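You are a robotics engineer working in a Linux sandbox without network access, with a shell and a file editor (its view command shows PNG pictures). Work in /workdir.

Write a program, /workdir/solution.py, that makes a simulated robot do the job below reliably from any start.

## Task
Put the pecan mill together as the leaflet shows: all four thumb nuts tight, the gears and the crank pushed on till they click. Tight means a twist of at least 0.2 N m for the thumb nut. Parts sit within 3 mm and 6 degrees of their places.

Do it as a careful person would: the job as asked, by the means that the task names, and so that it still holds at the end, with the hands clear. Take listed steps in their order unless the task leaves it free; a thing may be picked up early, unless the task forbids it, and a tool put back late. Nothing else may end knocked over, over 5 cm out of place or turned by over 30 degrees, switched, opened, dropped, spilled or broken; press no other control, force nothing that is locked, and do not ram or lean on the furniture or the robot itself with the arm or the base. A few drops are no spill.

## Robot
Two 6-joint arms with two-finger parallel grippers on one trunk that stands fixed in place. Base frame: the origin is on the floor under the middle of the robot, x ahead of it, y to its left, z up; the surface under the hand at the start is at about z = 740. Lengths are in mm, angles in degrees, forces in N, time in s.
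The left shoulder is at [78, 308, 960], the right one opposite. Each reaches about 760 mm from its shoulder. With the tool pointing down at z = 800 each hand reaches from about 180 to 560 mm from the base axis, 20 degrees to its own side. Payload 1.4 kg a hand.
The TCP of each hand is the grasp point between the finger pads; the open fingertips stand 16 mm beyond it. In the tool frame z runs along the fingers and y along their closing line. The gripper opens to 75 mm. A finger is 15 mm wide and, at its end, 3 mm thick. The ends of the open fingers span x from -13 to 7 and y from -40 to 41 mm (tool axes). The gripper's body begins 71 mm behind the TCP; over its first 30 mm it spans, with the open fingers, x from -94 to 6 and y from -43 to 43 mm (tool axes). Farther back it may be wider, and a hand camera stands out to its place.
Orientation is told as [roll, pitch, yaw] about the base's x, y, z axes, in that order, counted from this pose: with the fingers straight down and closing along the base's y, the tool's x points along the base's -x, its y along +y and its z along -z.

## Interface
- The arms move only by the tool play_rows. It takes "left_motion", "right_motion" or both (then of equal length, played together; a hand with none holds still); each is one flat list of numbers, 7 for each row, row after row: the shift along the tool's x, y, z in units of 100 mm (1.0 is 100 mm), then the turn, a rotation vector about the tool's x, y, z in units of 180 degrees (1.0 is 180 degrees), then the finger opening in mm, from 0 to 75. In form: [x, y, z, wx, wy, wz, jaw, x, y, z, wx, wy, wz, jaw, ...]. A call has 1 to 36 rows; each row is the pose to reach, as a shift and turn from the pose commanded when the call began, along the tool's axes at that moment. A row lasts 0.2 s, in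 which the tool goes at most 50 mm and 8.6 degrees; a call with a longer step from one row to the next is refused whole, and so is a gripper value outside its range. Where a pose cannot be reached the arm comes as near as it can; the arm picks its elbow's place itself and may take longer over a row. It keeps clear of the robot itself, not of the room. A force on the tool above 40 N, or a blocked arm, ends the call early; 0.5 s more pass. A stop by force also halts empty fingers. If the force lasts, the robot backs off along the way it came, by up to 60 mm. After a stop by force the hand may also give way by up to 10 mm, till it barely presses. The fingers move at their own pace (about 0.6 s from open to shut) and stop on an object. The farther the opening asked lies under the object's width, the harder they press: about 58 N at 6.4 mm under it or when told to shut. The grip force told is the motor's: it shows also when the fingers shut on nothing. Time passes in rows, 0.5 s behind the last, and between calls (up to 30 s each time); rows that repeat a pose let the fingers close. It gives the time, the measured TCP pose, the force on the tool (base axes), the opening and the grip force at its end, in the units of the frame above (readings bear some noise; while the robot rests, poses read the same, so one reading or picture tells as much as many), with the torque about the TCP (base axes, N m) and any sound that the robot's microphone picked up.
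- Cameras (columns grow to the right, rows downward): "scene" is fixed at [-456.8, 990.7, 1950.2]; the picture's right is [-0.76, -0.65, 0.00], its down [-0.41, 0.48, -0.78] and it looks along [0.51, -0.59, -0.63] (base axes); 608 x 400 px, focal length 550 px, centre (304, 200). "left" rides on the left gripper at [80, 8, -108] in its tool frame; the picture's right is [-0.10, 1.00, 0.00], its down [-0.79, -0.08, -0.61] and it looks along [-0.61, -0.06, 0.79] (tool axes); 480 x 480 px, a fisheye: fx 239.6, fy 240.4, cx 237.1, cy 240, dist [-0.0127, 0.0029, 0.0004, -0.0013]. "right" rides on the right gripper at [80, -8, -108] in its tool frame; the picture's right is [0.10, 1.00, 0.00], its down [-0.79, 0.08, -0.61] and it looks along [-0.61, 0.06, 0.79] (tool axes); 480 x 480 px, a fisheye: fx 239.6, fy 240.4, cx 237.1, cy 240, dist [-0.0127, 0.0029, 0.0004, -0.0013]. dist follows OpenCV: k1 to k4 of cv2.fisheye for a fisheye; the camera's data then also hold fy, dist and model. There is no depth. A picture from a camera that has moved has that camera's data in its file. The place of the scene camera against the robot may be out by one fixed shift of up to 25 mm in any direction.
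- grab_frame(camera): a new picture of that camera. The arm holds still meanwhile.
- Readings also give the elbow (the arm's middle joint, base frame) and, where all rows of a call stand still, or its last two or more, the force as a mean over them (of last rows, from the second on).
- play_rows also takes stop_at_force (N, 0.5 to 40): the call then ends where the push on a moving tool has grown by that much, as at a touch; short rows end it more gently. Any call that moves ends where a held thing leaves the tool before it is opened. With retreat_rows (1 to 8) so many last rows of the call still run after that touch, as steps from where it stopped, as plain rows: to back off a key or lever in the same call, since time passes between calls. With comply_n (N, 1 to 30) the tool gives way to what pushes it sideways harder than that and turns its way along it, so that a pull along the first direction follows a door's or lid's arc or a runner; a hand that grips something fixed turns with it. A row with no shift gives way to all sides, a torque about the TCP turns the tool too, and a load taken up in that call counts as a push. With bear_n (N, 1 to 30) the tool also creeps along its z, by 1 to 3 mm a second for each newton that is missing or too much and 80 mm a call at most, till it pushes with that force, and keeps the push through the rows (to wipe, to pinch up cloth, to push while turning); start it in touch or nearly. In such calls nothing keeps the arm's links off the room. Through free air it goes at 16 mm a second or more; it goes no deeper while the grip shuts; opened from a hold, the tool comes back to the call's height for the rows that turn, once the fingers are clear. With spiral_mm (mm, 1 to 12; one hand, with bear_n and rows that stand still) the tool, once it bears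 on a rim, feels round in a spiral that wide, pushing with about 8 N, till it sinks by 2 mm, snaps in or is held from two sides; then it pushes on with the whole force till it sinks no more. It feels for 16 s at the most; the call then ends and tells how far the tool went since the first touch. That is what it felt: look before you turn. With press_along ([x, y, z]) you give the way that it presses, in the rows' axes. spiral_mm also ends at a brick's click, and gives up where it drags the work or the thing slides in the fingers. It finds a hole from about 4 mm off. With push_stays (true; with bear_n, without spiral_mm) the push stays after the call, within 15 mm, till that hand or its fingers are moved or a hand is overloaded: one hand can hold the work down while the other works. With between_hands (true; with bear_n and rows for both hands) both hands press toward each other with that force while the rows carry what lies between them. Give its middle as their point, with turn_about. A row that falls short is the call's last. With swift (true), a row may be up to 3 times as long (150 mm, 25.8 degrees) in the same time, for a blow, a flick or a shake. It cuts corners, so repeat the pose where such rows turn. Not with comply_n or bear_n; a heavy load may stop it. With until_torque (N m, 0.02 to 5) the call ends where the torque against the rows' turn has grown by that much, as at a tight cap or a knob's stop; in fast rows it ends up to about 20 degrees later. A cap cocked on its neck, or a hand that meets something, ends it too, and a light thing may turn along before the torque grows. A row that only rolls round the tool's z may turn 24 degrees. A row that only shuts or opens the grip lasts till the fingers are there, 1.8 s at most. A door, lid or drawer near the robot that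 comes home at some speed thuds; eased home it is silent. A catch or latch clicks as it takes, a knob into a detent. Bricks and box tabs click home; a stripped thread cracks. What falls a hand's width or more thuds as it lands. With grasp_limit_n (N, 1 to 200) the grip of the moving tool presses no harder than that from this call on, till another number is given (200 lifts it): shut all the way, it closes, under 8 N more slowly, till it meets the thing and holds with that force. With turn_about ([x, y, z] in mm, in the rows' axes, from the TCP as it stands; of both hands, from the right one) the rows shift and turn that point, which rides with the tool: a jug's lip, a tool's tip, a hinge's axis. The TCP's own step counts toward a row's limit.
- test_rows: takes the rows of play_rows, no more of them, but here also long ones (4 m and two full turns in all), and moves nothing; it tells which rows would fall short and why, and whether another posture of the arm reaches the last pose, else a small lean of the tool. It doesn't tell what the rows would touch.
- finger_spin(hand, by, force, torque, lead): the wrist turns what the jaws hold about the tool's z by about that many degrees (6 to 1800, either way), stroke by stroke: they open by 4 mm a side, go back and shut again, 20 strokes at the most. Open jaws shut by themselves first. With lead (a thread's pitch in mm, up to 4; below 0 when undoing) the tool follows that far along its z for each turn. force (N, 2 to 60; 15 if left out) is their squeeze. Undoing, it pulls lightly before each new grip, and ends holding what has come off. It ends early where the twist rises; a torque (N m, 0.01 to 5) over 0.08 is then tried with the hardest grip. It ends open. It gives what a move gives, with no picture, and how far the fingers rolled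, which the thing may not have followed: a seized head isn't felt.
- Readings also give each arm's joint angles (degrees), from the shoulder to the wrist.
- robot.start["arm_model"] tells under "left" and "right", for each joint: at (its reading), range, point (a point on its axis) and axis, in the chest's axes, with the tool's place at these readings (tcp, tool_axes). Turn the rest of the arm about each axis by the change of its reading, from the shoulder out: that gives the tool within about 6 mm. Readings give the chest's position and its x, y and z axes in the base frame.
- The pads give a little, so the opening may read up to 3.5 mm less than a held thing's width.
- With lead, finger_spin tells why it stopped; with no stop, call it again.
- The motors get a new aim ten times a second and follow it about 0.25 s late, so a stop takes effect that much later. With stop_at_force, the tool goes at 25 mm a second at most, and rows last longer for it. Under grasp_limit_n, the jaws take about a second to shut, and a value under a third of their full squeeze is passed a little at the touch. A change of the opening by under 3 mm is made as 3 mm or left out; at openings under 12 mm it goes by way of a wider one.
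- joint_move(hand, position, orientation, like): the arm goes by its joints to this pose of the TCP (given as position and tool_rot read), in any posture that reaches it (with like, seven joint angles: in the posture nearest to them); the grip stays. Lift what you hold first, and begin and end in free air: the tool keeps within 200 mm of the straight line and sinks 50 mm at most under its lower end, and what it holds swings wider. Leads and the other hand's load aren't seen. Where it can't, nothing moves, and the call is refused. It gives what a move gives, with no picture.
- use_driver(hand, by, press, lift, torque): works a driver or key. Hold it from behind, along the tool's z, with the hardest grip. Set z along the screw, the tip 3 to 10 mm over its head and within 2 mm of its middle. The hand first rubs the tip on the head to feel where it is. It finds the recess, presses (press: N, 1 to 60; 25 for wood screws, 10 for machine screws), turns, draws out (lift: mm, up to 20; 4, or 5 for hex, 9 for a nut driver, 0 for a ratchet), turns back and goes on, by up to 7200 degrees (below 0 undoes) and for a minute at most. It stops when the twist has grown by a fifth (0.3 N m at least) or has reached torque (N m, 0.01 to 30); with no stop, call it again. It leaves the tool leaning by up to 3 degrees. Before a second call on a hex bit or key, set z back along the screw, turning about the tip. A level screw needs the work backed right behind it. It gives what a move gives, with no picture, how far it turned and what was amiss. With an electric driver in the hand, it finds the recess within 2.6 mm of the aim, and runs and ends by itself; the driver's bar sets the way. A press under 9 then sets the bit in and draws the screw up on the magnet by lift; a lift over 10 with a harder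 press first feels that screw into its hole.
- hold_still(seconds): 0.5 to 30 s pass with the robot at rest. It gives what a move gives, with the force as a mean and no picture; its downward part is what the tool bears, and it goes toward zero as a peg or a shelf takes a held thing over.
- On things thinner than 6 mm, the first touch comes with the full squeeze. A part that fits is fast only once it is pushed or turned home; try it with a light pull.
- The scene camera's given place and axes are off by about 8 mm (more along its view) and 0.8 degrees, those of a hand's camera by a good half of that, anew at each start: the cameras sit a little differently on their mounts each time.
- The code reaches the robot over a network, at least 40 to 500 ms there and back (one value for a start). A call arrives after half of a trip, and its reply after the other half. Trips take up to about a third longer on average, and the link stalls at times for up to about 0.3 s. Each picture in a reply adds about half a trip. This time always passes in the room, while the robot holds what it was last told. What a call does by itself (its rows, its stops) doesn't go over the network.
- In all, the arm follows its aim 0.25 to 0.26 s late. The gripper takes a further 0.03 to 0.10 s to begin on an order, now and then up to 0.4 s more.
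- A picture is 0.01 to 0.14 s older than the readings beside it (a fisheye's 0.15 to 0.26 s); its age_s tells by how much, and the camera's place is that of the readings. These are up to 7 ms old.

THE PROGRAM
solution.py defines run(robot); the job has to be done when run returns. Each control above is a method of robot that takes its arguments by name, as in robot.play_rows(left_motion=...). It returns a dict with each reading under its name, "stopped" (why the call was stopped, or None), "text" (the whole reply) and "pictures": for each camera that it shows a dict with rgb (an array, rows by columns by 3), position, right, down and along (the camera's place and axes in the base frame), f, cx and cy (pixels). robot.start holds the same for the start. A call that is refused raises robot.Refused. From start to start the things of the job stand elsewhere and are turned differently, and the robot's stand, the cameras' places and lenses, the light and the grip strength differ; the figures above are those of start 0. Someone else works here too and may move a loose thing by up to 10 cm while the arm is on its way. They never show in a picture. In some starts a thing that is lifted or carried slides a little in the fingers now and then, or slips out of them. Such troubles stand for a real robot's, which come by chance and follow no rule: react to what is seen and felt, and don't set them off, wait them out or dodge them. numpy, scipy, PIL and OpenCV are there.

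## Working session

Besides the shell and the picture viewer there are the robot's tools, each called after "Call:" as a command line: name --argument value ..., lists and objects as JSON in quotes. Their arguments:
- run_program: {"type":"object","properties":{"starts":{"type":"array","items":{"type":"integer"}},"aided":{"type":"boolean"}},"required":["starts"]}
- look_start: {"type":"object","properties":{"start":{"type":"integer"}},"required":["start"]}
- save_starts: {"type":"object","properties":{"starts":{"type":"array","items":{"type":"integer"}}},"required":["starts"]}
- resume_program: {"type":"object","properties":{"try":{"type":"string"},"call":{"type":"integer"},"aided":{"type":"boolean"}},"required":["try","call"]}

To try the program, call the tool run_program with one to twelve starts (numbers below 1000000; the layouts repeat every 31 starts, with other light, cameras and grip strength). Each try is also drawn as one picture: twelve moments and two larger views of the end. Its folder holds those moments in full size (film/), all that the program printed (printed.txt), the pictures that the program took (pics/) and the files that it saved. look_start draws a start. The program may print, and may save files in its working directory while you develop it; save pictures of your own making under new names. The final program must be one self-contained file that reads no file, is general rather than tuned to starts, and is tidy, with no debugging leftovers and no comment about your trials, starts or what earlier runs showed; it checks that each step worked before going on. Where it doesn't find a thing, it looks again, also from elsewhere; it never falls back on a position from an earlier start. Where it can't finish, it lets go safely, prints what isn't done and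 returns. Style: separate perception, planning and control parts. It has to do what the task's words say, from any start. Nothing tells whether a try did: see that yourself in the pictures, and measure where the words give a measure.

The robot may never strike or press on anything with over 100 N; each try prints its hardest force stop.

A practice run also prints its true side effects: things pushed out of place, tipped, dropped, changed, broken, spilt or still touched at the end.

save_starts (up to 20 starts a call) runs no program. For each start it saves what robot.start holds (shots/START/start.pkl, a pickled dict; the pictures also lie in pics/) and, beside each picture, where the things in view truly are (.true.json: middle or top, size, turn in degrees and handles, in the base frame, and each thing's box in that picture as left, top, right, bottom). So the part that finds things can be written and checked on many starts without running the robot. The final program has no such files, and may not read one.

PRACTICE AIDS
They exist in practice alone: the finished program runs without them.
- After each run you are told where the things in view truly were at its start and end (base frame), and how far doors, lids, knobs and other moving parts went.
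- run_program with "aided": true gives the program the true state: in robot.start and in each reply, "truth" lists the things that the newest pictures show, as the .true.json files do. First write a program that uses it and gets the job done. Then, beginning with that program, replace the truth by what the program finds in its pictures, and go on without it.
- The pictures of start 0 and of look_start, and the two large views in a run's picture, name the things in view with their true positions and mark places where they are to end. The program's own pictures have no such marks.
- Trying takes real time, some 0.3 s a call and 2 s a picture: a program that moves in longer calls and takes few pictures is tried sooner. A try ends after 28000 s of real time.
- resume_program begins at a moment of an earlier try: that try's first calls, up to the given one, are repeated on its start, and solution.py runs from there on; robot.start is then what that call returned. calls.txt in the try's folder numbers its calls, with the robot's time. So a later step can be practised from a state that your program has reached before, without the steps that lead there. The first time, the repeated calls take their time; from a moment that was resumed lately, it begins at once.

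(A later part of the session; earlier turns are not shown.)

```bash
cd /workdir; wc -l src/*; cat src/52_transfer.py
```

```text
    14 src/00_head.py
    88 src/10_geometry.py
   117 src/20_shapes.py
   109 src/25_parts.py
   236 src/30_vision.py
   198 src/40_arms.py
    71 src/42_bench.py
   208 src/43_finder.py
   108 src/44_sights.py
   194 src/45_kit.py
   112 src/48_bench.py
   157 src/50_planning.py
   368 src/52_transfer.py
   161 src/54_millplan.py
   264 src/60_control.py
   192 src/62_shop.py
   298 src/64_handling.py
   485 src/66_fitting.py
    92 src/70_job.py
  3472 total
# ---------------------------------------------------------------- planning: taking parts to their seats

Pick = namedtuple("Pick", "cost arm grip part place jaw")  # place: the part's, turned as the grip wants it
Put = namedtuple("Put", "cost hold place taker")  # taker: the other hand's pick, or None if the part is laid down
NO_PUT = Put(np.inf, None, None, None)
PICK_SLACK, SEAT_SLACK = 14, 5  # by how much the fingers open beyond a part's width
BRACE_JAW = 18
USUAL_PUSH = 22.0  # N, to click a gear on


def before(seat, mill):
    """The robot and the mill, as it is when a seat's turn comes."""
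    earlier = LEAFLET[:LEAFLET.index(seat)] if seat in LEAFLET else []
    return [(ROBOT, np.eye(4)), (FRAME, mill)] + [(other.kind.shape, mill @ other.place) for other in earlier]


def grip_strains(arm, grips, places, ways, slack, obstacles, wanted=True, least=1.0):
    """For each grip on a part and each place of the part, the strain of the way that goes with them."""
    strains = np.full((len(grips), len(places)), np.inf)
    tools, widths, _ = map(np.array, zip(*grips))
    for width in set(widths):
        some = np.flatnonzero((widths == width) & wanted)
        poses = (places @ tools[some, None]).reshape(-1, 4, 4)
        found = np.full(len(poses), np.inf)
        reached = np.flatnonzero(leeway(arm.joints(poses)) > 0) if len(some) else []
        if len(reached):
            found[reached] = strain(arm, ways(poses[reached]), min(OPEN, width + slack), obstacles, least)
        strains[some] = found.reshape(len(some), len(places))
    return strains


def bench_strains(arm, grips, places, obstacles, wanted=True, least=1.0, slack=PICK_SLACK):
    def ways(tools):
        return np.concatenate([backed(tools, (0, 15, 35, 55)), shifted(tools, [40 * Z])], axis=1)

    return grip_strains(arm, grips, places, ways, slack, obstacles, wanted, least)


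def bracing(push):
    """The force with which a hand holds the mill against a push."""
    return -push * np.clip(0.8 - 11.2 / np.linalg.norm(push), 0, 0.4) - 14 * Z


def braces(arm, mill, other, poses):
    """The poses at which a hand can hold the seated hopper, their strains, and their room from the other arm as it pushes at some poses.

    The robot keeps the arms' aims apart, which lie far beyond the hands then.
    """
    def bulk(one, joints):
        return np.concatenate([carried(one.tool(joints), hand_balls(BRACE_JAW)[-26::2]), arm_balls(one.side, joints)], axis=1)

    def room(a, b):
        gaps = cdist(a.reshape(-1, 4)[:, :3], b.reshape(-1, 4)[:, :3]) - a.reshape(-1, 4)[:, 3:] - b.reshape(-1, 4)[:, 3]
        return gaps.reshape(a.shape[:2] + b.shape[:2]).min(axis=(1, 3))

    places, push = mill @ HOPPER_SEAT.place @ HOPPER.turns, USUAL_PUSH * mill[:3, 1]
    strains = bench_strains(arm, HOPPER.grips, places, before(HOPPER_SEAT, mill))
    tools = (places @ np.array([grip.tool for grip in HOPPER.grips])[:, None])[np.isfinite(strains)]
    holding, pushing = arm.joints(tools), other.joints(poses)
    aims = strained(arm.side, holding, bracing(push)), strained(other.side, pushing, push)
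    rooms = np.minimum(room(bulk(arm, holding), bulk(other, pushing)) - 10, room(bulk(arm, aims[0]), bulk(other, aims[1])))
    return tools, strains[np.isfinite(strains)] + np.maximum(10 - leeway(aims[0]), 0) / 5, rooms


def plan_braces(arm, mill, other, tool):
    """Poses, in the mill's axes, at which a hand can steady the mill; first those far from the other arm."""
    tools, strains, rooms = braces(arm, mill, other, tool[None])
    return [inv(mill) @ tools[k] for k in np.argsort(strains - np.minimum(rooms[:, 0], 90) / 12) if rooms[k, 0] > -15]


def seat_strains(arm, grips, seat, mill, obstacles, wanted=True, least=1.0):
    steps = np.vstack([np.outer((0, 0.15, 0.3, 0.65), seat.lead * seat.out), seat.hover]) @ mill[:3, :3].T

    def ways(tools):
        return np.concatenate([shifted(tools, steps), backed(tools, (20, 50))], axis=1)

    strains = grip_strains(arm, grips, mill @ seat.stops, ways, SEAT_SLACK, obstacles, wanted, least)
    if seat in PRESS_SEATS:
        tools = (mill @ seat.stops @ np.array([grip.tool for grip in grips])[:, None])[np.isfinite(strains)]
        room = braces(Arm(-arm.side, arm.mount), mill, arm, tools)[2].max(axis=0, initial=-30)
        strains[np.isfinite(strains)] += np.where(room > -12, np.maximum(55 - room, 0) / 12, np.inf)
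    return strains


def grip_costs(kind):
    return np.array([grip.cost for grip in kind.grips])


def seat_costs(arms, seat, mill, obstacles):
    """For each arm and each grip, what it takes to bring a part into its seat."""
    return np.array([seat_strains(arm, seat.kind.grips, seat, mill, obstacles, seat.serving).min(axis=1)
                     for arm in arms]) + grip_costs(seat.kind)


def onward_costs(arms, seat, bench, *without):
    """The costs of seating a part as the bench is now, but for some loose parts."""
    costs = seat_costs(arms, seat, bench.mill, bench.obstacles(*without))
    for arm, spurned in bench.spurned:
        costs[arms.index(arm), [grip is spurned for grip in seat.kind.grips]] += 5
    return costs


def picks(arms, part, obstacles, onward=None):
    """The ways to pick a part up, the best first, given what each arm's grips cost from there on."""
    kind, found = part.kind, []
    places = part.place @ kind.turns
    shunned = repeat_costs(part.tried, places @ np.array([grip.tool for grip in kind.grips])[:, None])
    for arm, costs in zip(arms, [grip_costs(kind)] * len(arms) if onward is None else onward):
        strains = bench_strains(arm, kind.grips, places, obstacles, np.isfinite(costs)) + costs[:, None] + shunned
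        found += [Pick(row.min(), arm, grip, part, places[row.argmin()], min(OPEN, grip.width + PICK_SLACK))
                  for grip, row in zip(kind.grips, strains) if row.min() < np.inf]
    return sorted(found, key=lambda pick: pick.cost)


def headroom(kind, place, tool, jaw):
    """How far open fingers can sink from a pose before they touch a lying part or the bench; None if that is far."""
    drops = np.arange(-3, 12.5, 0.5)
    floor = apply(place, kind.shape.corners)[:, 2].min()
    free = clearance(carried(shifted(tool[None], np.outer(drops, -Z))[0], hand_balls(jaw)), [(kind.shape, place)], floor=floor)
    return drops[np.argmax(free < 0.2)] if free[0] > 0.2 > free.min() else None


def skewed_picks(arms, part, obstacles):
    """Picks for a part that no hand can meet squarely: the fingers come askew and turn it as they shut."""
    kind, found = part.kind, []
    around = obstacles + [(kind.shape, part.place)]
    for angle in range(12, kind.skew_limit + 1, 12):
        skews = np.array([shift(z=8) @ spin(axis, angle) @ shift(z=-8) for axis in circle(1, 0, 12)[:-1, [0, 2, 1]]])
        for grip in kind.grips:
            places = (part.place @ kind.turns[:, None] @ grip.tool @ skews @ inv(grip.tool)).reshape(-1, 4, 4)
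            for arm in arms:
                row = bench_strains(arm, [grip], places, around, slack=PICK_SLACK + 0.6 * angle)[0] + grip.cost + angle / 8
                if row.min() < np.inf:
                    found.append(Pick(row.min(), arm, grip, part, places[row.argmin()], min(OPEN, grip.width + PICK_SLACK + 0.6 * angle)))
        if len(found) > 3:
            break
    return sorted(found, key=lambda pick: pick.cost)


def any_picks(arms, part, obstacles):
    return some_of(picks(arms, part, obstacles) or skewed_picks(arms, part, obstacles))


def some_of(holds, count=24):
    """The best holds and an even choice of the others."""
    return holds[:count // 3] + holds[count // 3::len(holds) // (count - count // 3) + 1]


def resting_places(part, room, near):
    """Free places for a part to lie in, spot by spot, from a point outward. One that has tumbled may lie as it did."""
    kind = part.kind
    rests = [rest for rest in kind.rests if apply(rest.place, kind.shape.corners)[:, 2].min() < 10]
    rests += [rest for rest in kind.tumbles if rest.place[2, :3] @ part.place[2, :3] > 0.95]
    turned = np.array([spin(Z, yaw) @ rest.place for rest in rests for yaw in np.arange(0, max(rest.period, 1), 20)])
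    outlines = carried(turned, kind.balls[::3])[..., :2]
    spots, rooms = CELLS[::3, ::3].reshape(-1, 2), room[::3, ::3].ravel()
    order = np.argsort(np.linalg.norm(spots - near, axis=1) - 2 * np.minimum(rooms, kind.shape.radius + 35))
    spots = spots[order[rooms[order] > 20]]
    while len(spots):
        spot, free = spots[0], room[cell_of(outlines + spots[0])].min(axis=1) > 16
        spots = spots[np.linalg.norm(spots - spot, axis=1) > 45 * free.any()]
        if free.any():
            yield shift(*spot, TABLE) @ turned[free]


def plan_rest(arms, holds, onward, room, near, obstacles, least=1.0):
    """The best of some holds and a place to lay the part down in, from where there are many ways to take it on."""
    best, kind = NO_PUT, holds[0].part.kind
    for count, places in enumerate(resting_places(holds[0].part, room, near)):
        alike = (places[:, None] @ kind.turns).reshape(-1, 4, 4)
        there = np.full((len(holds), len(alike)), np.inf)
        for arm in arms:
            own = [k for k, hold in enumerate(holds) if hold.arm is arm]
            if own:
                there[own] = bench_strains(arm, [holds[k].grip for k in own], alike, obstacles, least=least)
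        there += np.array([hold.cost for hold in holds])[:, None]
        reached = np.isfinite(there).any(axis=0).reshape(len(places), -1).any(axis=1).repeat(len(kind.turns))
        if reached.any():
            on = np.vstack([bench_strains(arm, kind.grips, alike[reached], obstacles, np.isfinite(costs)) + costs[:, None]
                            for arm, costs in zip(arms, onward)]).reshape(len(arms) * len(kind.grips), -1, len(kind.turns))
            costs = there[:, reached] - 0.5 * np.logaddexp.reduce(-2 * on, axis=(0, 2)).repeat(len(kind.turns))
            k, place = np.unravel_index(costs.argmin(), costs.shape)
            if costs[k, place] < best.cost:
                best = Put(costs[k, place], holds[k], alike[reached][place], None)
        if best.cost < 3 + count or count > (24 if best.hold else 70):
            break
    return best


def plan_drop(hold, bench):
    """A place at which a held part just meets the bench, for want of one in which it can lie; or None."""
    shape, room = hold.kind.shape, bench.room()[::8, ::8]
    leans = SPINS[::3] @ spin(Y, 160) @ inv(hold.grip.tool)
    height = TABLE - min(apply(leans[0], shape.corners)[:, 2].min(), -18)
    spots = CELLS[::8, ::8][room >= min(shape.radius + 25, 0.8 * room.max())]
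    places = np.concatenate([shift(*spot, height) @ leans for spot in spots])
    strains = bench_strains(hold.arm, [hold.grip], places, bench.obstacles(), least=-1.0)[0]
    return places[strains.argmin()] if strains.min() < np.inf else None


def offering_poses(arm):
    """Poses of a hand that holds a part out to the other one, above the mill."""
    tools = np.array([pose((x, y * arm.side, 1070), turn(Z, -yaw * arm.side) @ turn(Y, pitch) @ turn(Z, roll))
                      for x in (360, 440) for y in (-40, 40) for yaw in (0, 30, 60, 90)
                      for pitch in (70, 95, 120, 145) for roll in range(0, 360, 20)])
    return tools[leeway(arm.joints(tools)) > 8]


def finger_sweep(tool, width, jaw):
    """A hand's balls as it holds a part at a pose, and as it comes or goes with its fingers open."""
    return np.array([carried(tool, hand_balls(width)), *carried(backed(tool[None], (0, 25, 55))[0], hand_balls(jaw))])


def plan_meeting(arms, kind, hold, onward, obstacles):
    """A place in the air where the other hand can take a held part with a grip that takes it on."""
    giver, taker = arms if hold.arm is arms[0] else arms[::-1]
    costs = onward[arms.index(taker)]
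    ways = [(costs[k], kind.grips[k], turn_) for k in some_of([k for k in np.argsort(costs) if costs[k] < np.inf])
            for turn_ in kind.turns[::len(kind.turns) // 12 or 1]]
    giving = np.vstack(finger_sweep(hold.grip.tool, hold.grip.width, min(OPEN, hold.grip.width + 8)))
    offers, options = offering_poses(giver), []
    for cost, grip, turn_ in ways:
        jaw = min(OPEN, grip.width + PICK_SLACK)
        room = clearance(finger_sweep(turn_ @ grip.tool, grip.width, jaw), [(Balls(giving), np.eye(4))], floor=-np.inf).min()
        if room > 5:
            places = offers @ inv(hold.grip.tool) @ turn_
            free = leeway(taker.joints(backed(places @ grip.tool, (0, 55)))).min(axis=1)
            options += [(cost + 12 / room + 20 / free[k], offers[k], grip, places[k], jaw) for k in np.argsort(-free)[:4] if free[k] > 6]
    for cost, offer, grip, place, jaw in sorted(options, key=lambda option: option[0])[:40]:
        body = arm_body(giver.side, giver.joints(offer), offer, hand_balls(OPEN)[-26:], 10)
        strains = (strain(giver, backed(offer[None], (0, 50)), OPEN, obstacles, 10)
                   + strain(taker, backed((place @ grip.tool)[None], (0, 25, 55)), jaw, obstacles + [body], 10))
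        if strains[0] < np.inf:
            place_ = offer @ inv(hold.grip.tool)
            return Put(hold.cost + cost + strains[0], hold, place_, Pick(cost, taker, grip, Part(kind, place_), place, jaw))
    return NO_PUT


def relay_costs(arms, part, onward, obstacles):
    """For each arm and some of a part's grips, what it takes to hand the part over to a grip that takes it on."""
    kind, costs = part.kind, np.full(np.shape(onward), np.inf)
    for side, arm in enumerate(arms):
        for k in some_of(list(np.argsort(grip_costs(kind))), 15):
            costs[side, k] = plan_meeting(arms, kind, Pick(0, arm, kind.grips[k], part, None, 0), onward, obstacles).cost
    return costs


def plan_regrasp(arms, bench, holds, onward, obstacles, least=1.0):
    """How to come from one of some holds to a grip that takes a part on: by way of the bench, or from hand to hand."""
    part = holds[0].part
    kind, near = part.kind, (part.place[:2, 3] + (380, 0)) / 2
    kept_free = footprint((LANE, bench.mill)) & (kind is not BOX and BOX_SEAT not in bench.seated)
    room = bench.room([part], np.any([kept_free] + [np.linalg.norm(CELLS - tool[:2, 3], axis=-1) < 25 for tool in part.tried], axis=0))
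    for relayed in (False, True):
        costs = relay_costs(arms, part, onward, obstacles) if relayed else onward
        best = NO_PUT if kind in ROLLERS else plan_rest(arms, holds, costs, room, near, obstacles, least)
        for hold in some_of(holds, 9):
            if best.cost > 9 + 9 * relayed:
                best = min(best, plan_meeting(arms, kind, hold, costs, obstacles), key=lambda put: put.cost)
        if best.hold:
            return best
    later = np.where(np.isfinite(onward).any(axis=1, keepdims=True), 16, 26) + grip_costs(kind)
    if all((kind.rests[0].place @ hold.grip.tool)[2, 2] > 0.3 for hold in holds):  # from below: the other hand has to set it upright
        for hold in some_of(holds, 9):
            if (put := plan_meeting(arms, kind, hold, np.where(kind.handy, later, np.inf), obstacles)).hold:
                return put
    return plan_rest(arms, holds, np.minimum(onward, later), room, near, obstacles, least)


def plan_fetch(arms, bench, seat):
    """The pick that starts a part on its way to a seat, straight if that can be and has not failed; None if there is none."""
    parts = [part for part in bench.loose if part.kind is seat.kind]
    onward = onward_costs(arms, seat, bench, *parts)
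    for clutter in (bench.clutter, []) if onward.min() < np.inf else ():
        straight = min((pick for part in parts for pick in picks(arms, part, bench.obstacles(part) + clutter, onward)[:1]),
                       key=lambda pick: pick.cost, default=None)
        if straight and (straight.part.strikes < 2 or straight.cost < 6):
            return straight
        for part in parts:
            holds = any_picks(arms, part, bench.obstacles(part) + clutter)
            put = plan_regrasp(arms, bench, holds, onward, bench.obstacles(part) + clutter) if holds else NO_PUT
            if put.hold and (put.taker or sum(gap(put.place, put.hold.place)) > 30):
                return put.hold
        if straight:
            return straight
    return None


def find_blocker(arms, bench, seat):
    """A loose part without which the next one could be picked up and seated."""
    parts = [part for part in bench.loose if part.kind is seat.kind]
    spots = [part.place for part in parts] + [bench.mill @ shift(*seat.out * seat.lead) @ seat.place]
    for other in sorted(bench.loose, key=lambda other: min(gap(other.place, spot)[0] for spot in spots))[:len(parts) + 5]:
        if (seat_costs(arms, seat, bench.mill, bench.obstacles(other, *parts)).min() < np.inf
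                and any(any_picks(arms, part, bench.obstacles(other, part)) for part in parts if part is not other)):
            return other
    return None


Rake = namedtuple("Rake", "cost arm tool step")
RAKE_HOVER = 10


def summit(shape, place):
    """A spot on the top of a lying thing: near its middle, and rather toward the middle of the bench."""
    offsets = np.mgrid[-60:61:2, -60:61:2, 0:1].reshape(3, -1).T
    spots = np.r_[apply(place, shape.centre)[:2], apply(place, shape.corners)[:, 2].max()] + offsets
    ratings = np.linalg.norm(offsets, axis=1) + 0.8 * np.linalg.norm(spots[:, :2] - (420, 0), axis=1)
    return spots[np.argmin(ratings + 99 * (shape.depth(apply(inv(place), spots - 4 * Z)) > 0))]


def plan_rake(arms, bench, part):
    """A stroke of a shut hand that, pressing on a part's top, draws it to where it can be picked up; or None."""
    shape, obstacles = part.kind.shape, bench.obstacles(part)
    tools = np.array([pose(summit(shape, part.place), turn(Z, yaw)) @ shift(7, 0, 2) @ spin(Y, 90 + slope) @ spin(Z, roll) @ shift(z=-15.5)
                      for yaw in range(0, 360, 15) for slope in (22, 28, 36, 45, 55) for roll in range(0, 360, 90)])
    room, rakes = bench.room([part]), []
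    lengths = (30, 42) if part.kind in ROLLERS else (45, 75)  # a roller takes its cradle along
    for step in (length * turn(Z, angle) @ X for angle in range(0, 360, 30) for length in lengths):
        lane = room[footprint((shape, part.place), (shape, shift(*step) @ part.place))].min()
        ways = shifted(tools, [0 * Z, step / 2, step, step + 30 * Z])
        ways = np.concatenate([backed(shift(z=RAKE_HOVER) @ tools, (55, 0)), ways], axis=1)
        for arm in arms:
            costs = strain(arm, ways, 0, obstacles) + repeat_costs(part.tried, tools)
            costs += tools[:, :3, 2] @ (2 * unit(step) - 3 * Z) + 12 / (lane + 4)
            rakes.append(Rake(costs.min(), arm, tools[costs.argmin()], step))
    rakes = [rake for rake in sorted(rakes, key=lambda rake: rake.cost) if rake.cost < np.inf]
    for plan in (picks, any_picks):
        for rake in rakes[:12]:
            if plan(arms, Part(part.kind, shift(*0.7 * rake.step) @ part.place), obstacles):
                return rake
    return next(iter(rakes), None)


def best_stop(hold, seat, bench):
    """The place in its seat, in the mill's axes, that a part is brought to the most easily as it is held; or None."""
    if not seat.serves(hold.meant) or gap(hold.meant.tool, hold.grip.tool)[1] > 15 and seat in PRESS_SEATS:
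        return None
    strains = sum(seat_strains(hold.arm, [grip], seat, bench.mill, bench.obstacles(), least=least)[0] / 2
                  for grip, least in ((hold.meant, -0.3), (hold.grip, -2.5)))
    hanging = 1 - seat.stops[:, 2, 1] if seat.kind is CRANK else 0
    return seat.stops[np.argmin(strains + hanging)] if strains.min() < np.inf else None


Sweep = namedtuple("Sweep", "rating arm tools entry")  # the hand comes down from above one of the poses
SWEEP_STEP, SWEEP_JAW, SWEEP_HOVER = 7.5, 34, 30


def plan_sweep(arms, seat, mill, obstacles):
    """The hand and its poses, in the mill's axes, for the best clockwise stroke on a nut that has come down."""
    best = Sweep(-np.inf, None, None, 0)
    turns = np.array([spin(Z, -angle) for angle in np.arange(0, 450, SWEEP_STEP)])
    for grip in [g for g in pinches((0, 0, 11), Y, 26, ((0, 0, 8.5),)) if g.tool[2, 2] < -0.7]:
        tools = seat.place @ turns @ grip.tool
        for arm in arms:
            strains, entries = [strain(arm, shifted(mill @ tools, np.outer(heights, Z)), SWEEP_JAW, obstacles, least)
                                for heights, least in (((0, 8), 2.0), ((18, SWEEP_HOVER), 0.0))]
            smooth, run = abs(np.diff(arm.joints(mill @ tools), axis=0, prepend=0)).max(axis=1) < 4 * SWEEP_STEP, 0
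            for k in range(len(tools)):
                run = (run * smooth[k] + 1) * np.isfinite(strains[k])
                length = min(run, 12)
                first = k + 1 - (run + length) // 2
                chosen = slice(first, first + length)
                if length > 3 and entries[chosen].min() < np.inf:
                    rating = np.log(length - 2) - 0.9 * np.arccos(-grip.tool[2, 2]) - 0.1 * strains[chosen].mean()
                    if rating > best.rating:
                        best = Sweep(rating, arm, tools[chosen], entries[chosen].argmin())
    return best
```

```bash
cd /workdir; cat src/54_millplan.py; cat src/64_handling.py
```

```text
# ---------------------------------------------------------------- planning: where the mill should stand

Shove = namedtuple("Shove", "way in_the_way kept_free")
BASE = Shape([box((-100, 100), (-76, 64), (0, FLOOR))])
LANE = Shape([box((-45, 45), (-190, -76), (0, FLOOR))])  # where the catch box is brought in
DRAG_SLACK, DRAG_HOVER = 20, 68  # by how much the fingers open beyond the frame's wall, and how far back they are clear of it
HARD_SEATS = [*WHITE_SEATS, *ROLLER_SEATS, *PRESS_SEATS, BOX_PUSH, BOX_START, *BLUE_SEATS, *NUT_SEATS]


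def first_seat(kind):
    return BOX_START if kind is BOX else next(seat for seat in LEAFLET if seat.kind is kind)


def within_reach(arms, mill, limit, done):
    """True if the hands get at all seats but those that are done, with some room to spare before the chest."""
    def obstacles(seat):
        return [(ROBOT, shift(x=10))] + before(seat, mill)[1:]

    done = [*done, BOX_START, BOX_PUSH] if BOX_SEAT in done else done
    return (all(seat_costs(arms, seat, mill, obstacles(seat))[:, seat.kind.handy | (seat.kind is CRANK)].min()
                - grip_costs(seat.kind)[seat.serving].min() < limit for seat in HARD_SEATS if seat not in done)
            and all(plan_sweep(arms, seat, mill, obstacles(seat)).arm for seat in NUT_SEATS if PRESS_SEATS[0] not in done))


def stranded(arms, bench, mill, parts, margin=12.0):
    """Those of some loose parts that the mill, standing at a place or a margin nearer, will keep the hands from in their turn."""
    def kept_from(part):
        last = [first_seat(part.kind), *[seat for seat in LEAFLET if seat.kind is part.kind is not BOX]][-1]
        nearer = shift(*margin * unit((part.place - mill)[:3, 3] * (1, 1, 0))) @ mill
        clutter = bench.clutter if any_picks(arms, part, [(ROBOT, np.eye(4))] + bench.cradles + bench.clutter) else []
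        return not any_picks(arms, part, before(last, nearer) + bench.cradles + clutter)

    return [part for part in parts if gap(part.place, mill)[0] < 300 and kept_from(part)]


def hemmed_in(arms, bench, margin=0.0):
    """The loose parts that the hands would reach, but for the mill."""
    return [part for part in stranded(arms, bench, bench.mill, bench.loose, margin)
            if any_picks(arms, part, [(ROBOT, np.eye(4))] + bench.cradles)]


def plan_aside(arms, bench, holds, mill, kept_free, least=1.0):
    """Where to lay a part that must not stay where it is, with the mill to stand at a place."""
    part = holds[0].part
    seat = first_seat(part.kind)
    onward = np.minimum(seat_costs(arms, seat, mill, before(seat, mill)), np.where(part.kind.handy, 6, np.inf))
    room = bench.room([part], kept_free)
    for clutter in (bench.clutter, []):
        obstacles = bench.obstacles(part) + before(seat, mill)[1:] + clutter
        put = plan_rest(arms, holds, onward, room, (part.place[:2, 3] + (380, 0)) / 2, obstacles, least)
        if put.hold:
            return put
    return NO_PUT


def stretch(mills):
    """By how much the mill stands too far from the shoulders, or its front too near the chest or averted, at a rough count."""
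    def spans(*places):
        return np.array([[(mills @ place)[:, :2, 3] - arm_base(side)[:2] for place in places] for side in SIGNS])

    far = np.linalg.norm(spans(*[seat.place for seat in WHITE_SEATS + ROLLER_SEATS]), axis=-1).min(axis=0).max(axis=0)
    studs, front = spans(*[seat.place for seat in NUT_SEATS]), spans(shift(y=-300))[:, 0]
    behind = np.sum(unit(studs) * mills[:, :2, 0], axis=-1) * np.sign(STUDS)[:, :1]
    nuts = (np.linalg.norm(studs, axis=-1) - np.interp(behind, (-0.5, 0, 0.5), (600, 545, 475))).min(axis=0).max(axis=0)
    facing = np.sum(unit(front) * mills[:, :2, 1], axis=-1).max(axis=0)
    return np.max([far - 525, nuts, 4 * (138 - front[0, :, 0]), -900 * (facing + 0.5), 4 * (350 - mills[:, 0, 3])], axis=0)


def flat_ways(start, goal):
    """Ways over the bench between two places: shifting and turning at once, or one after the other."""
    step, angle = goal[:3, 3] - start[:3, 3], wrap(yaw_of(goal) - yaw_of(start))
    shares = np.linspace(0, 1, int(np.linalg.norm(step) / 20 + abs(angle) / 10) + 2)
    late, early = np.clip(2 * shares - 1, 0, 1), np.clip(2 * shares, 0, 1)
    for shifts, turns in ((shares, shares), (early, late), (late, early)):
        way = np.tile(start, (len(shares), 1, 1))
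        way[:, :3, 3] += shifts[:, None] * step
        way[:, :3, :3] = Rotation.from_rotvec(np.radians(angle * turns)[:, None] * Z).as_matrix() @ start[:3, :3]
        yield way


def flat_distance(shape, places, points):
    """For each place of an oblong shape, the distance of points on the bench from it."""
    local = (points - places[:, None, :2, 3]) @ places[:, :2, :2]
    return np.maximum(shape.corners[:, :2].min(0) - local, local - shape.corners[:, :2].max(0)).max(axis=-1)


def shoves(bench, goals, covered):
    """For each goal of the mill that nothing fixed bars, the cheapest way there with the parts that lie in it."""
    barred = np.any([footprint(cradle) for cradle in bench.cradles] + [covered], axis=0)
    brink = distance_transform_edt(~bench.top) > 24 / CELL
    rims = [cells & ~cv2.erode(np.uint8(cells), np.ones((3, 3))).astype(bool) for cells in (barred, brink)]
    groups = [CELLS[rim][::2] for rim in rims] + [apply(part.place, part.kind.balls[::8, :3])[:, :2] for part in bench.loose]
    points, owner = np.vstack(groups), np.repeat(np.arange(len(groups)), [len(group) for group in groups])
    near = np.linalg.norm(points - bench.mill[:2, 3], axis=1) < 480
    points, owner = points[near], owner[near]
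    needed = np.minimum(12, flat_distance(BASE, bench.mill[None], points)[0] - 2)
    in_lane = ~np.isin(owner, [1] + [2 + k for k, part in enumerate(bench.loose) if part.kind is BOX])
    for index, goal in enumerate(goals):
        lane = set(owner[in_lane & (flat_distance(LANE, goal[None], points)[0] < np.where(owner, 6, -6))])
        options = []
        for way in flat_ways(bench.mill, goal) if 0 not in lane else ():
            hit = lane | set(owner[flat_distance(BASE, way, points).min(axis=0) < needed])
            if not hit & ({0, 1} | {2 + k for k, part in enumerate(bench.loose) if part in bench.fixed}):
                options.append((index, way, [bench.loose[k - 2] for k in hit]))
        if options:
            yield min(options, key=lambda option: len(option[2]))


def coverings(covered):
    """The cells that do not look bare: all of them, those in large patches, which cannot be mere glare, and none."""
    _, labels, patches, _ = cv2.connectedComponentsWithStats(np.uint8(covered))
    return covered, covered & (patches[labels, cv2.CC_STAT_AREA] * CELL ** 2 > 2000), covered & False


def shove_along(way, in_the_way):
    swept = [footprint((BASE, a), (BASE, b)) for a, b in zip(way, way[1:])] + [footprint((LANE, way[-1]))]
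    return Shove(way, in_the_way, np.any(swept, axis=0))


def plan_shove(arms, bench, goal, drags):
    """A way for the mill to where the hands reach all its seats; it may also stay. After some drags to a goal, near it will do."""
    if goal is not None:
        far, wide = gap(bench.mill, goal)
        limit = 2.4 + 1.1 * drags if far > 6 or wide > 3 else 8
        there = far < 14 + 2 * drags and wide < 6 and within_reach(arms, bench.mill, limit, bench.seated)
        for covered in coverings(bench.covered):
            for _, way, in_the_way in shoves(bench, np.array([bench.mill, goal][not there:]), covered):
                return shove_along(way, in_the_way)
    goals = np.array([bench.mill] + [flat_pose(x, y, yaw, TABLE) for x in range(360, 500, 15) for y in range(-250, 270, 25)
                                     for yaw in range(-225, 50, 15)])
    far, wide = gap(bench.mill, goals)
    costs = (far + wide > 0) + far / 150 + wide / 60 + np.maximum(stretch(goals) + 20, 0) / 20
    costs += sum(5 * (np.add(*gap(place, goals) * np.array([[1], [2]])) < 60) for place in bench.shunned)
    order = np.argsort(np.where(stretch(goals) < 20, costs, np.inf))[:1300]
    every, large, none = coverings(bench.covered)
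    awkward = hemmed_in(arms, bench, 12.0) + [part for part in bench.loose if part.kind in ROLLERS]
    for covered, limit, wary in ((every, 2.4, True), (large, 2.4, True), (large, 5, True), (large, 5, False), (none, 5, False)):
        options = sorted(shoves(bench, goals[order], covered), key=lambda option: costs[order[option[0]]] + 0.8 * len(option[2]))
        options = (option for option in options[:100] if not (wary and stranded(arms, bench, option[1][-1], awkward)))
        for _, way, in_the_way in islice(options, 20):
            if (within_reach(arms, way[-1], limit, bench.seated)
                    and (np.allclose(way[0], way[-1]) or plan_drag(arms, bench, way[:2], [], in_the_way)[0])):
                return shove_along(way, in_the_way)
    return None


def plan_drag(arms, bench, way, clutter, without=()):
    """The arm and the grip that take the mill the farthest along a way, and how many of its places that covers."""
    best, obstacles = (np.inf, None, None, 0), [(ROBOT, np.eye(4))] + bench.things(*bench.seated, *without)[1:] + clutter
    tools = np.array([grip.tool for grip in MILL.grips])
    tipping = max(abs(unit((inv(a) @ b)[:3, 3])[1]) for a, b in zip(way, way[1:])) * (tools[:, 2, 3] - 112) / 8
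    extra = grip_costs(MILL) + tipping + repeat_costs(bench.tried[MILL], tools)
    for arm in arms:
        costs = strain(arm, backed(way[0] @ tools, (0, 20, 45, DRAG_HOVER)), 30, bench.obstacles(*without) + clutter)
        for count in range(2, len(way) + 1):
            step = np.concatenate([(way[count - 2] @ tools)[:, None], backed(way[count - 1] @ tools, (0, 45))], axis=1)
            costs = np.maximum(costs, strain(arm, step, 30, obstacles, 4.0))
            rating = (costs + extra).min() - 10 * count / len(way)
            if rating < best[0]:
                best = rating, arm, MILL.grips[(costs + extra).argmin()], count
    return best[1:]
# ---------------------------------------------------------------- control: picking up, laying down, handing over

EMPTY = 0.6  # fingers that shut farther hold nothing
SURE = 0.78  # the match at which a part counts as seen where it is expected


def has_hold(hand, width):
    return max(EMPTY, width - 5.5) < hand.width < width + 3.5


def check_hold(hand, view):
    """Measures how a part sits in the fingers. True if it has slid in them; trouble if there is no telling how."""
    hold = hand.hold
    if hand.width < EMPTY:
        raise Trouble(f"the {hold.kind.name} is no longer in the {hand.name} hand")
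    tool, match, slid = sight_held(view, hold.kind, hold.taken, hold.doubt, [0.75, *hold.matches][-1])
    log("  held", round(match, 2), "SLID" * slid, pose_step(inv(hold.taken) @ tool), "w", hand.width)  #D
    if slid or match < 0.5: note(view, f"held {match:.2f}", (hold.kind.shape, inv(tool @ hand.arm.mount), [view.hand]))  #D
    hold.matches.append(match)
    unlike = match < max(0.24, 0.55 * max(hold.matches)) * 0.75 ** hold.part.put_back
    may_lean = slid and hold.kind.small and len(hold.matches) > 1 and hold.part.put_back < 3
    hold.lost = unlike or may_lean or not has_hold(hand, hold.grip.width)
    if hold.lost:
        raise Trouble(f"the {hold.kind.name} sits askew in the {hand.name} hand")
    hold.grip = hold.grip._replace(tool=tool)
    if slid:
        hold.taken, hold.doubt = tool, 2.0
    return slid


def close_in(shop, pick, doubt, sure, screens=()):
    """Brings the open fingers up to a part, looking twice on the way. Gives the pose at which they are to shut."""
    hand, part, planned = shop.hand(pick.arm), pick.part, pick.part.place
    relative = inv(planned) @ pick.place @ pick.grip.tool
    approach, things = -55 * (planned @ relative)[:3, 2], shop.bench.things(part) + list(screens)
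    shop.go(hand, shift(*approach) @ planned @ relative, pick.jaw)
    earlier, earlier_match = planned, 0.0
    for last in (False, True):
        view = hand.look()
        seen, match = sight_part(view, part.kind, part.place, things, doubt + shop.calibration.doubt(view, part.place))
        log("  see", part.kind.name, round(match, 2), pose_step(inv(part.place) @ seen))  #D
        if match < (0.8 * sure if last else sure):
            raise PartAstray(part)
        if match < 0.8 * earlier_match and gap(earlier, seen)[0] > 5:  # this is something behind the part
            seen = earlier
        earlier, earlier_match, part.place = seen, match, grounded(part.kind, seen)
        if part in shop.bench.loose and gap(planned, seen)[0] > 12:
            raise Trouble(f"the {part.kind.name} lies a little elsewhere")
        if not last:
            hand.glide(shift(*0.27 * approach) @ seen @ relative, pace=8)
    return seen @ relative


def venture(shop, pick):
    """Closes in on a lying part and notes the attempt. A poorer match will do for one that has been looked for again."""
    part, sure = pick.part, SURE * 0.85 ** min(pick.part.strikes, 2)
    part.tried.append(pick.place @ pick.grip.tool)
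    part.tries += 1
    return close_in(shop, pick, part.doubt, sure)


def feel_down(shop, pick, tool, relative):
    """Lowers the open fingers round a small part till they touch it or the bench, and gives the pose at which they are to shut.

    A picture tells in which direction the part lies, and the touch how far off. The touch may shift the part.
    """
    hand, kind, place, jaw = shop.hand(pick.arm), pick.part.kind, tool @ inv(relative), pick.grip.width + 10
    room, ray = headroom(kind, tool @ inv(pick.grip.tool), tool, jaw), unit((place - hand.tool @ hand.arm.mount)[:3, 3])
    if room is None:
        return tool
    hand.arrive(shift(z=8 - room) @ tool, -4 * Z, 1.5)
    hand.glide(shift(z=-5 - room) @ tool, pace=1.5, force=-1.2 * Z, jaw=jaw)
    higher = (hand.tool - tool)[2, 3] + room + 0.5
    log("  touch", room, round(higher, 1), (hand.tool - tool)[:2, 3], ray)  #D
    place = shift(*higher * ray[:2] * ray[2] / (ray[2] ** 2 + 0.12), higher) @ place
    hand.glide(shift(z=7) @ hand.tool, pace=3)
    seen, match = sight_part(hand.look(), kind, place, shop.bench.things(pick.part), bench_doubt(place, 4, 0.4, 2, 1))
    log("  see again", round(match, 2), (seen - place)[:3, 3])  #D
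    tool = (seen if match > 0.7 else place) @ relative
    hand.arrive(tool, -5 * Z, 1.2)
    return tool


def seize(hand, pick, tool):
    """Shuts the fingers on a part if they have come round it. Gives by how much they miss their pose."""
    if gap(hand.tool, tool)[0] > 2.5:
        hand.glide(tool, pace=3)
    if gap(hand.tool, tool)[0] > 2.5 and not pick.part.kind.small:
        hand.arrive(tool, 8 * tool[:3, 2], 1.5)
    if np.all(abs(pose_step(inv(tool) @ hand.tool)[:3]) < (5, 7, 9)):
        there = hand.tool
        hand.grip(0)
        for _ in range(2):
            if hand.width > pick.grip.width + 3.5:  # the fingertips have met something wider beyond the spot
                log("  too wide", hand.width, pose_step(inv(tool) @ there))  #D
                hand.grip(pick.jaw)
                hand.glide(there @ shift(z=-4), pace=2)
                there, tool = hand.tool, tool @ shift(z=-2)
                hand.grip(0)
        log("  shut", pose_step(inv(tool) @ there), "w", hand.width)  #D
        if has_hold(hand, pick.grip.width):
            return pose_step(inv(tool) @ there)
    log("  missed", pose_step(inv(tool) @ hand.tool))  #D
    hand.grip(pick.jaw)
    hand.withdraw(55)
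    raise Trouble(f"the fingers have missed the {pick.part.kind.name}")


def take(shop, pick):
    """Picks a part up from the bench."""
    log("take", pick.part.kind.name, pick.part.place[:3, 3].round(), pick.arm.side, "cost", round(pick.cost, 1), "jaw", pick.jaw, "z", (pick.place @ pick.grip.tool)[:3, 2])  #D
    hand, part = shop.call(pick.arm), pick.part
    relative = inv(part.place) @ pick.place @ pick.grip.tool
    tool = venture(shop, pick)
    if part.kind.small:
        tool = feel_down(shop, pick, tool, relative)
    hand.hold = Hold(hand.arm, part, pick.grip, seize(hand, pick, tool))
    part.tries = 0
    shop.bench.loose.remove(part)
    shop.bench.handled.add(part.kind)
    hand.glide(shift(z=40) @ hand.arm.tool(hand.goal), pace=6)
    check_hold(hand, hand.look())
    part.tried.pop()
    return hand


def let_go(hand, slack=SEAT_SLACK + 2):
    """Opens the fingers where they are, without a jerk."""
    width, hand.hold = max(hand.hold.grip.width, hand.width), None
    hand.relax()
    hand.grip(min(OPEN, width + slack))


def lay_down(shop, hand, place):
    log("lay", hand.hold.kind.name, place[:3, 3].round())  #D
    hold = hand.hold
    shop.go(hand, shift(z=40) @ place @ hold.grip.tool)
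    if check_hold(hand, hand.look()):
        raise Trouble(f"the {hold.kind.name} has slid in the fingers")
    hand.glide(shift(z=4) @ place @ hold.grip.tool)
    hand.glide(shift(z=-1) @ place @ hold.grip.tool, pace=1.5, force=-1.2 * Z)
    log("  down", pose_step(inv(place) @ hand.tool @ inv(hold.grip.tool)))  #D
    let_go(hand, PICK_SLACK)
    hold.part.place = place
    shop.bench.loose.append(hold.part)
    hand.withdraw(55)


def hand_over(shop, giver, put):
    log("hand over", giver.hold.kind.name, "to grip", put.taker.grip.width)  #D
    shop.go(giver, put.place @ giver.hold.grip.tool)
    if check_hold(giver, giver.look()):
        raise Trouble(f"the {giver.hold.kind.name} has slid in the fingers")
    taker, offered = shop.other(giver), Part(giver.hold.kind, giver.tool @ inv(giver.hold.grip.tool))
    pick = put.taker._replace(part=offered, place=offered.place @ inv(put.place) @ put.taker.place)
    tool = close_in(shop, pick, spread(3, 3, 3, 2, 2, 2), 0.55, [(hand_shape(round(giver.width)), giver.tool)])
    taker.hold = Hold(taker.arm, giver.hold.part, pick.grip, seize(taker, pick, tool))
    taker.hold.doubt = 2.0
    taker.relax()
    let_go(giver, 8)
    giver.withdraw()
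    shop.park(giver)
    check_hold(taker, taker.look())


def holder(shop):
    return next((hand for hand in shop.hands if hand.hold), None)


def set_aside(shop, hand, mill, kept_free):
    """Lays a held part down where it is out of the way."""
    put = plan_aside(shop.arms, shop.bench, [hand.hold], mill, kept_free, -1.0)
    if not put.hold:
        raise Trouble(f"there is no room for the {hand.hold.kind.name}")
    lay_down(shop, hand, put.place)


def put_back(shop, hand):
    """Lays a part down by touch, however it sits in the fingers: where it was if that can be. Then it is looked for."""
    hold, bench = hand.hold, shop.bench
    log("put back", hold.kind.name)  #D
    hold.grip, hold.lost = hold.meant, True
    homes = hold.part.place @ hold.kind.turns
    strains = bench_strains(hand.arm, [hold.grip], homes, bench.obstacles(), least=-3.0)[0]
    home = homes[strains.argmin()]
    if strains.min() == np.inf or not has_hold(hand, hold.grip.width):
        put = plan_aside(shop.arms, bench, [hold], bench.mill, footprint((LANE, bench.mill)), -3.0)
        home = put.place if put.hold else home if strains.min() < np.inf else plan_drop(hold, bench)
        if home is None:
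            raise Trouble(f"there is no room for the {hold.kind.name}")
    shop.go(hand, shift(z=45) @ home @ hold.grip.tool)
    for height in range(36, -10, -9):
        hand.glide(tool := shift(z=height) @ home @ hold.grip.tool, pace=3)
        if (hand.tool - tool)[2, 3] > 8:
            break
    let_go(hand, PICK_SLACK + 6)
    hand.withdraw(55)
    shop.search([home[:3, 3]])
    for part in bench.loose:
        if part.kind is hold.kind:
            part.put_back = hold.part.put_back + 1


def move_aside(shop, part, mill, kept_free):
    """Moves a loose part out of the way, if a hand can. The mill is to stand at a place."""
    for clutter in (shop.bench.clutter, []):
        holds = any_picks(shop.arms, part, shop.bench.obstacles(part) + clutter)
        put = plan_aside(shop.arms, shop.bench, holds, mill, kept_free) if holds else NO_PUT
        if put.hold:
            set_aside(shop, take(shop, put.hold), mill, kept_free)
            return True
    return False


def regrasp(shop, hand, seat):
    bench = shop.bench
    bench.spurned.append((hand.arm, hand.hold.meant))
    onward = onward_costs(shop.arms, seat, bench)
    for clutter in (bench.clutter, []):
        put = plan_regrasp(shop.arms, bench, [hand.hold], onward, bench.obstacles() + clutter, -1.0)
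        if put.hold:
            return hand_over(shop, hand, put) if put.taker else lay_down(shop, hand, put.place)
    raise Trouble(f"the {seat.kind.name} cannot be taken anew")


def rake_in(shop, part):
    """Draws a part that no hand can take over the bench, with shut fingers on its top. False if that cannot be either."""
    rake = plan_rake(shop.arms, shop.bench, part)
    if rake:
        log("rake", part.kind.name, part.place[:3, 3].round(), rake.arm.side, round(rake.cost, 1), rake.step, "z", rake.tool[:3, 2])  #D
        hand, grip = shop.call(rake.arm), Grip(inv(part.place) @ shift(z=RAKE_HOVER) @ rake.tool, 0, 0)
        above = venture(shop, Pick(0, rake.arm, grip, part, part.place, 0))
        hand.arrive(above, -6 * Z, 2)
        hand.glide(shift(z=-RAKE_HOVER - 8) @ above, pace=1.5, force=-1.2 * Z)
        tool = shift(z=(hand.tool - above)[2, 3]) @ above
        log("  rake down", round((hand.tool - above)[2, 3] + RAKE_HOVER, 1))  #D
        hand.lean(tool, -2.2 * Z)
        hand.glide(shift(*rake.step) @ tool, pace=2, force=-2.2 * Z + unit(rake.step))
        log("  raked", (hand.tool - tool)[:3, 3])  #D
        hand.glide(shift(*rake.step + 30 * Z) @ tool)
        hand.withdraw(30)
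        shop.bench.loose.remove(part)
        shop.search([part.place[:3, 3] + 0.7 * rake.step])
    return bool(rake)


def check_access(shop, part, patience):
    """Blames the mill for a part that has often been tried for in vain: soon if it is hemmed in, later if it only lies near."""
    bench = shop.bench
    if part.strikes > 3 and (part in hemmed_in(shop.arms, bench) or part.strikes > patience and gap(part.place, bench.mill)[0] < 200):
        part.tried.clear()
        raise OutOfReach(f"the mill keeps the hands from the {part.kind.name}")


def make_way(shop, seat):
    """Does something about a part that no hand can bring to its seat."""
    bench = shop.bench
    parts = [part for part in bench.loose if part.kind is seat.kind]
    if seat_costs(shop.arms, seat, bench.mill, bench.obstacles(*bench.loose))[:, seat.kind.handy | (seat.kind is CRANK)].min() == np.inf:
        raise OutOfReach(f"no hand reaches the {seat.kind.name}'s place")
    blocker = find_blocker(shop.arms, bench, seat)
    near = [(Shape([barrel(110, (0, 1))]), upright(part.place)) for part in parts]
    kept_free = np.any([footprint(thing) for thing in near + [(LANE, bench.mill)]], axis=0)
    part = parts[shop.chance.integers(len(parts))]
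    if blocker and move_aside(shop, blocker, bench.mill, kept_free):
        return
    if any_picks(shop.arms, part, bench.obstacles(part)):
        raise OutOfReach(f"no hand can bring the {seat.kind.name} to its place")
    check_access(shop, part, 5)
    if not rake_in(shop, part):
        part.tried.append(part.place)
        raise PartAstray(part)


def fetch(shop, seat):
    """Gets a part into a hand with a grip that can seat it. Gives the hand, and the part's place in the mill's axes."""
    bench, regrasps = shop.bench, 0
    for _ in range(12):
        hand = holder(shop)
        if hand and hand.hold.kind is not seat.kind:
            set_aside(shop, hand, bench.mill, footprint((LANE, bench.mill)))
        elif hand:
            stop = best_stop(hand.hold, seat, bench)
            if stop is not None:
                return hand, stop
            if (regrasps := regrasps + 1) > 3:
                break
            regrasp(shop, hand, seat)
        elif not any(part.kind is seat.kind for part in bench.loose):
            shop.search([])
            if not any(part.kind is seat.kind for part in bench.loose):
                raise Trouble(f"the {seat.kind.name} is not to be found")
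        elif pick := plan_fetch(shop.arms, bench, seat):
            check_access(shop, pick.part, 7)
            take(shop, pick)
        else:
            make_way(shop, seat)
    raise OutOfReach(f"no good grip on the {seat.kind.name} is to be had")
```

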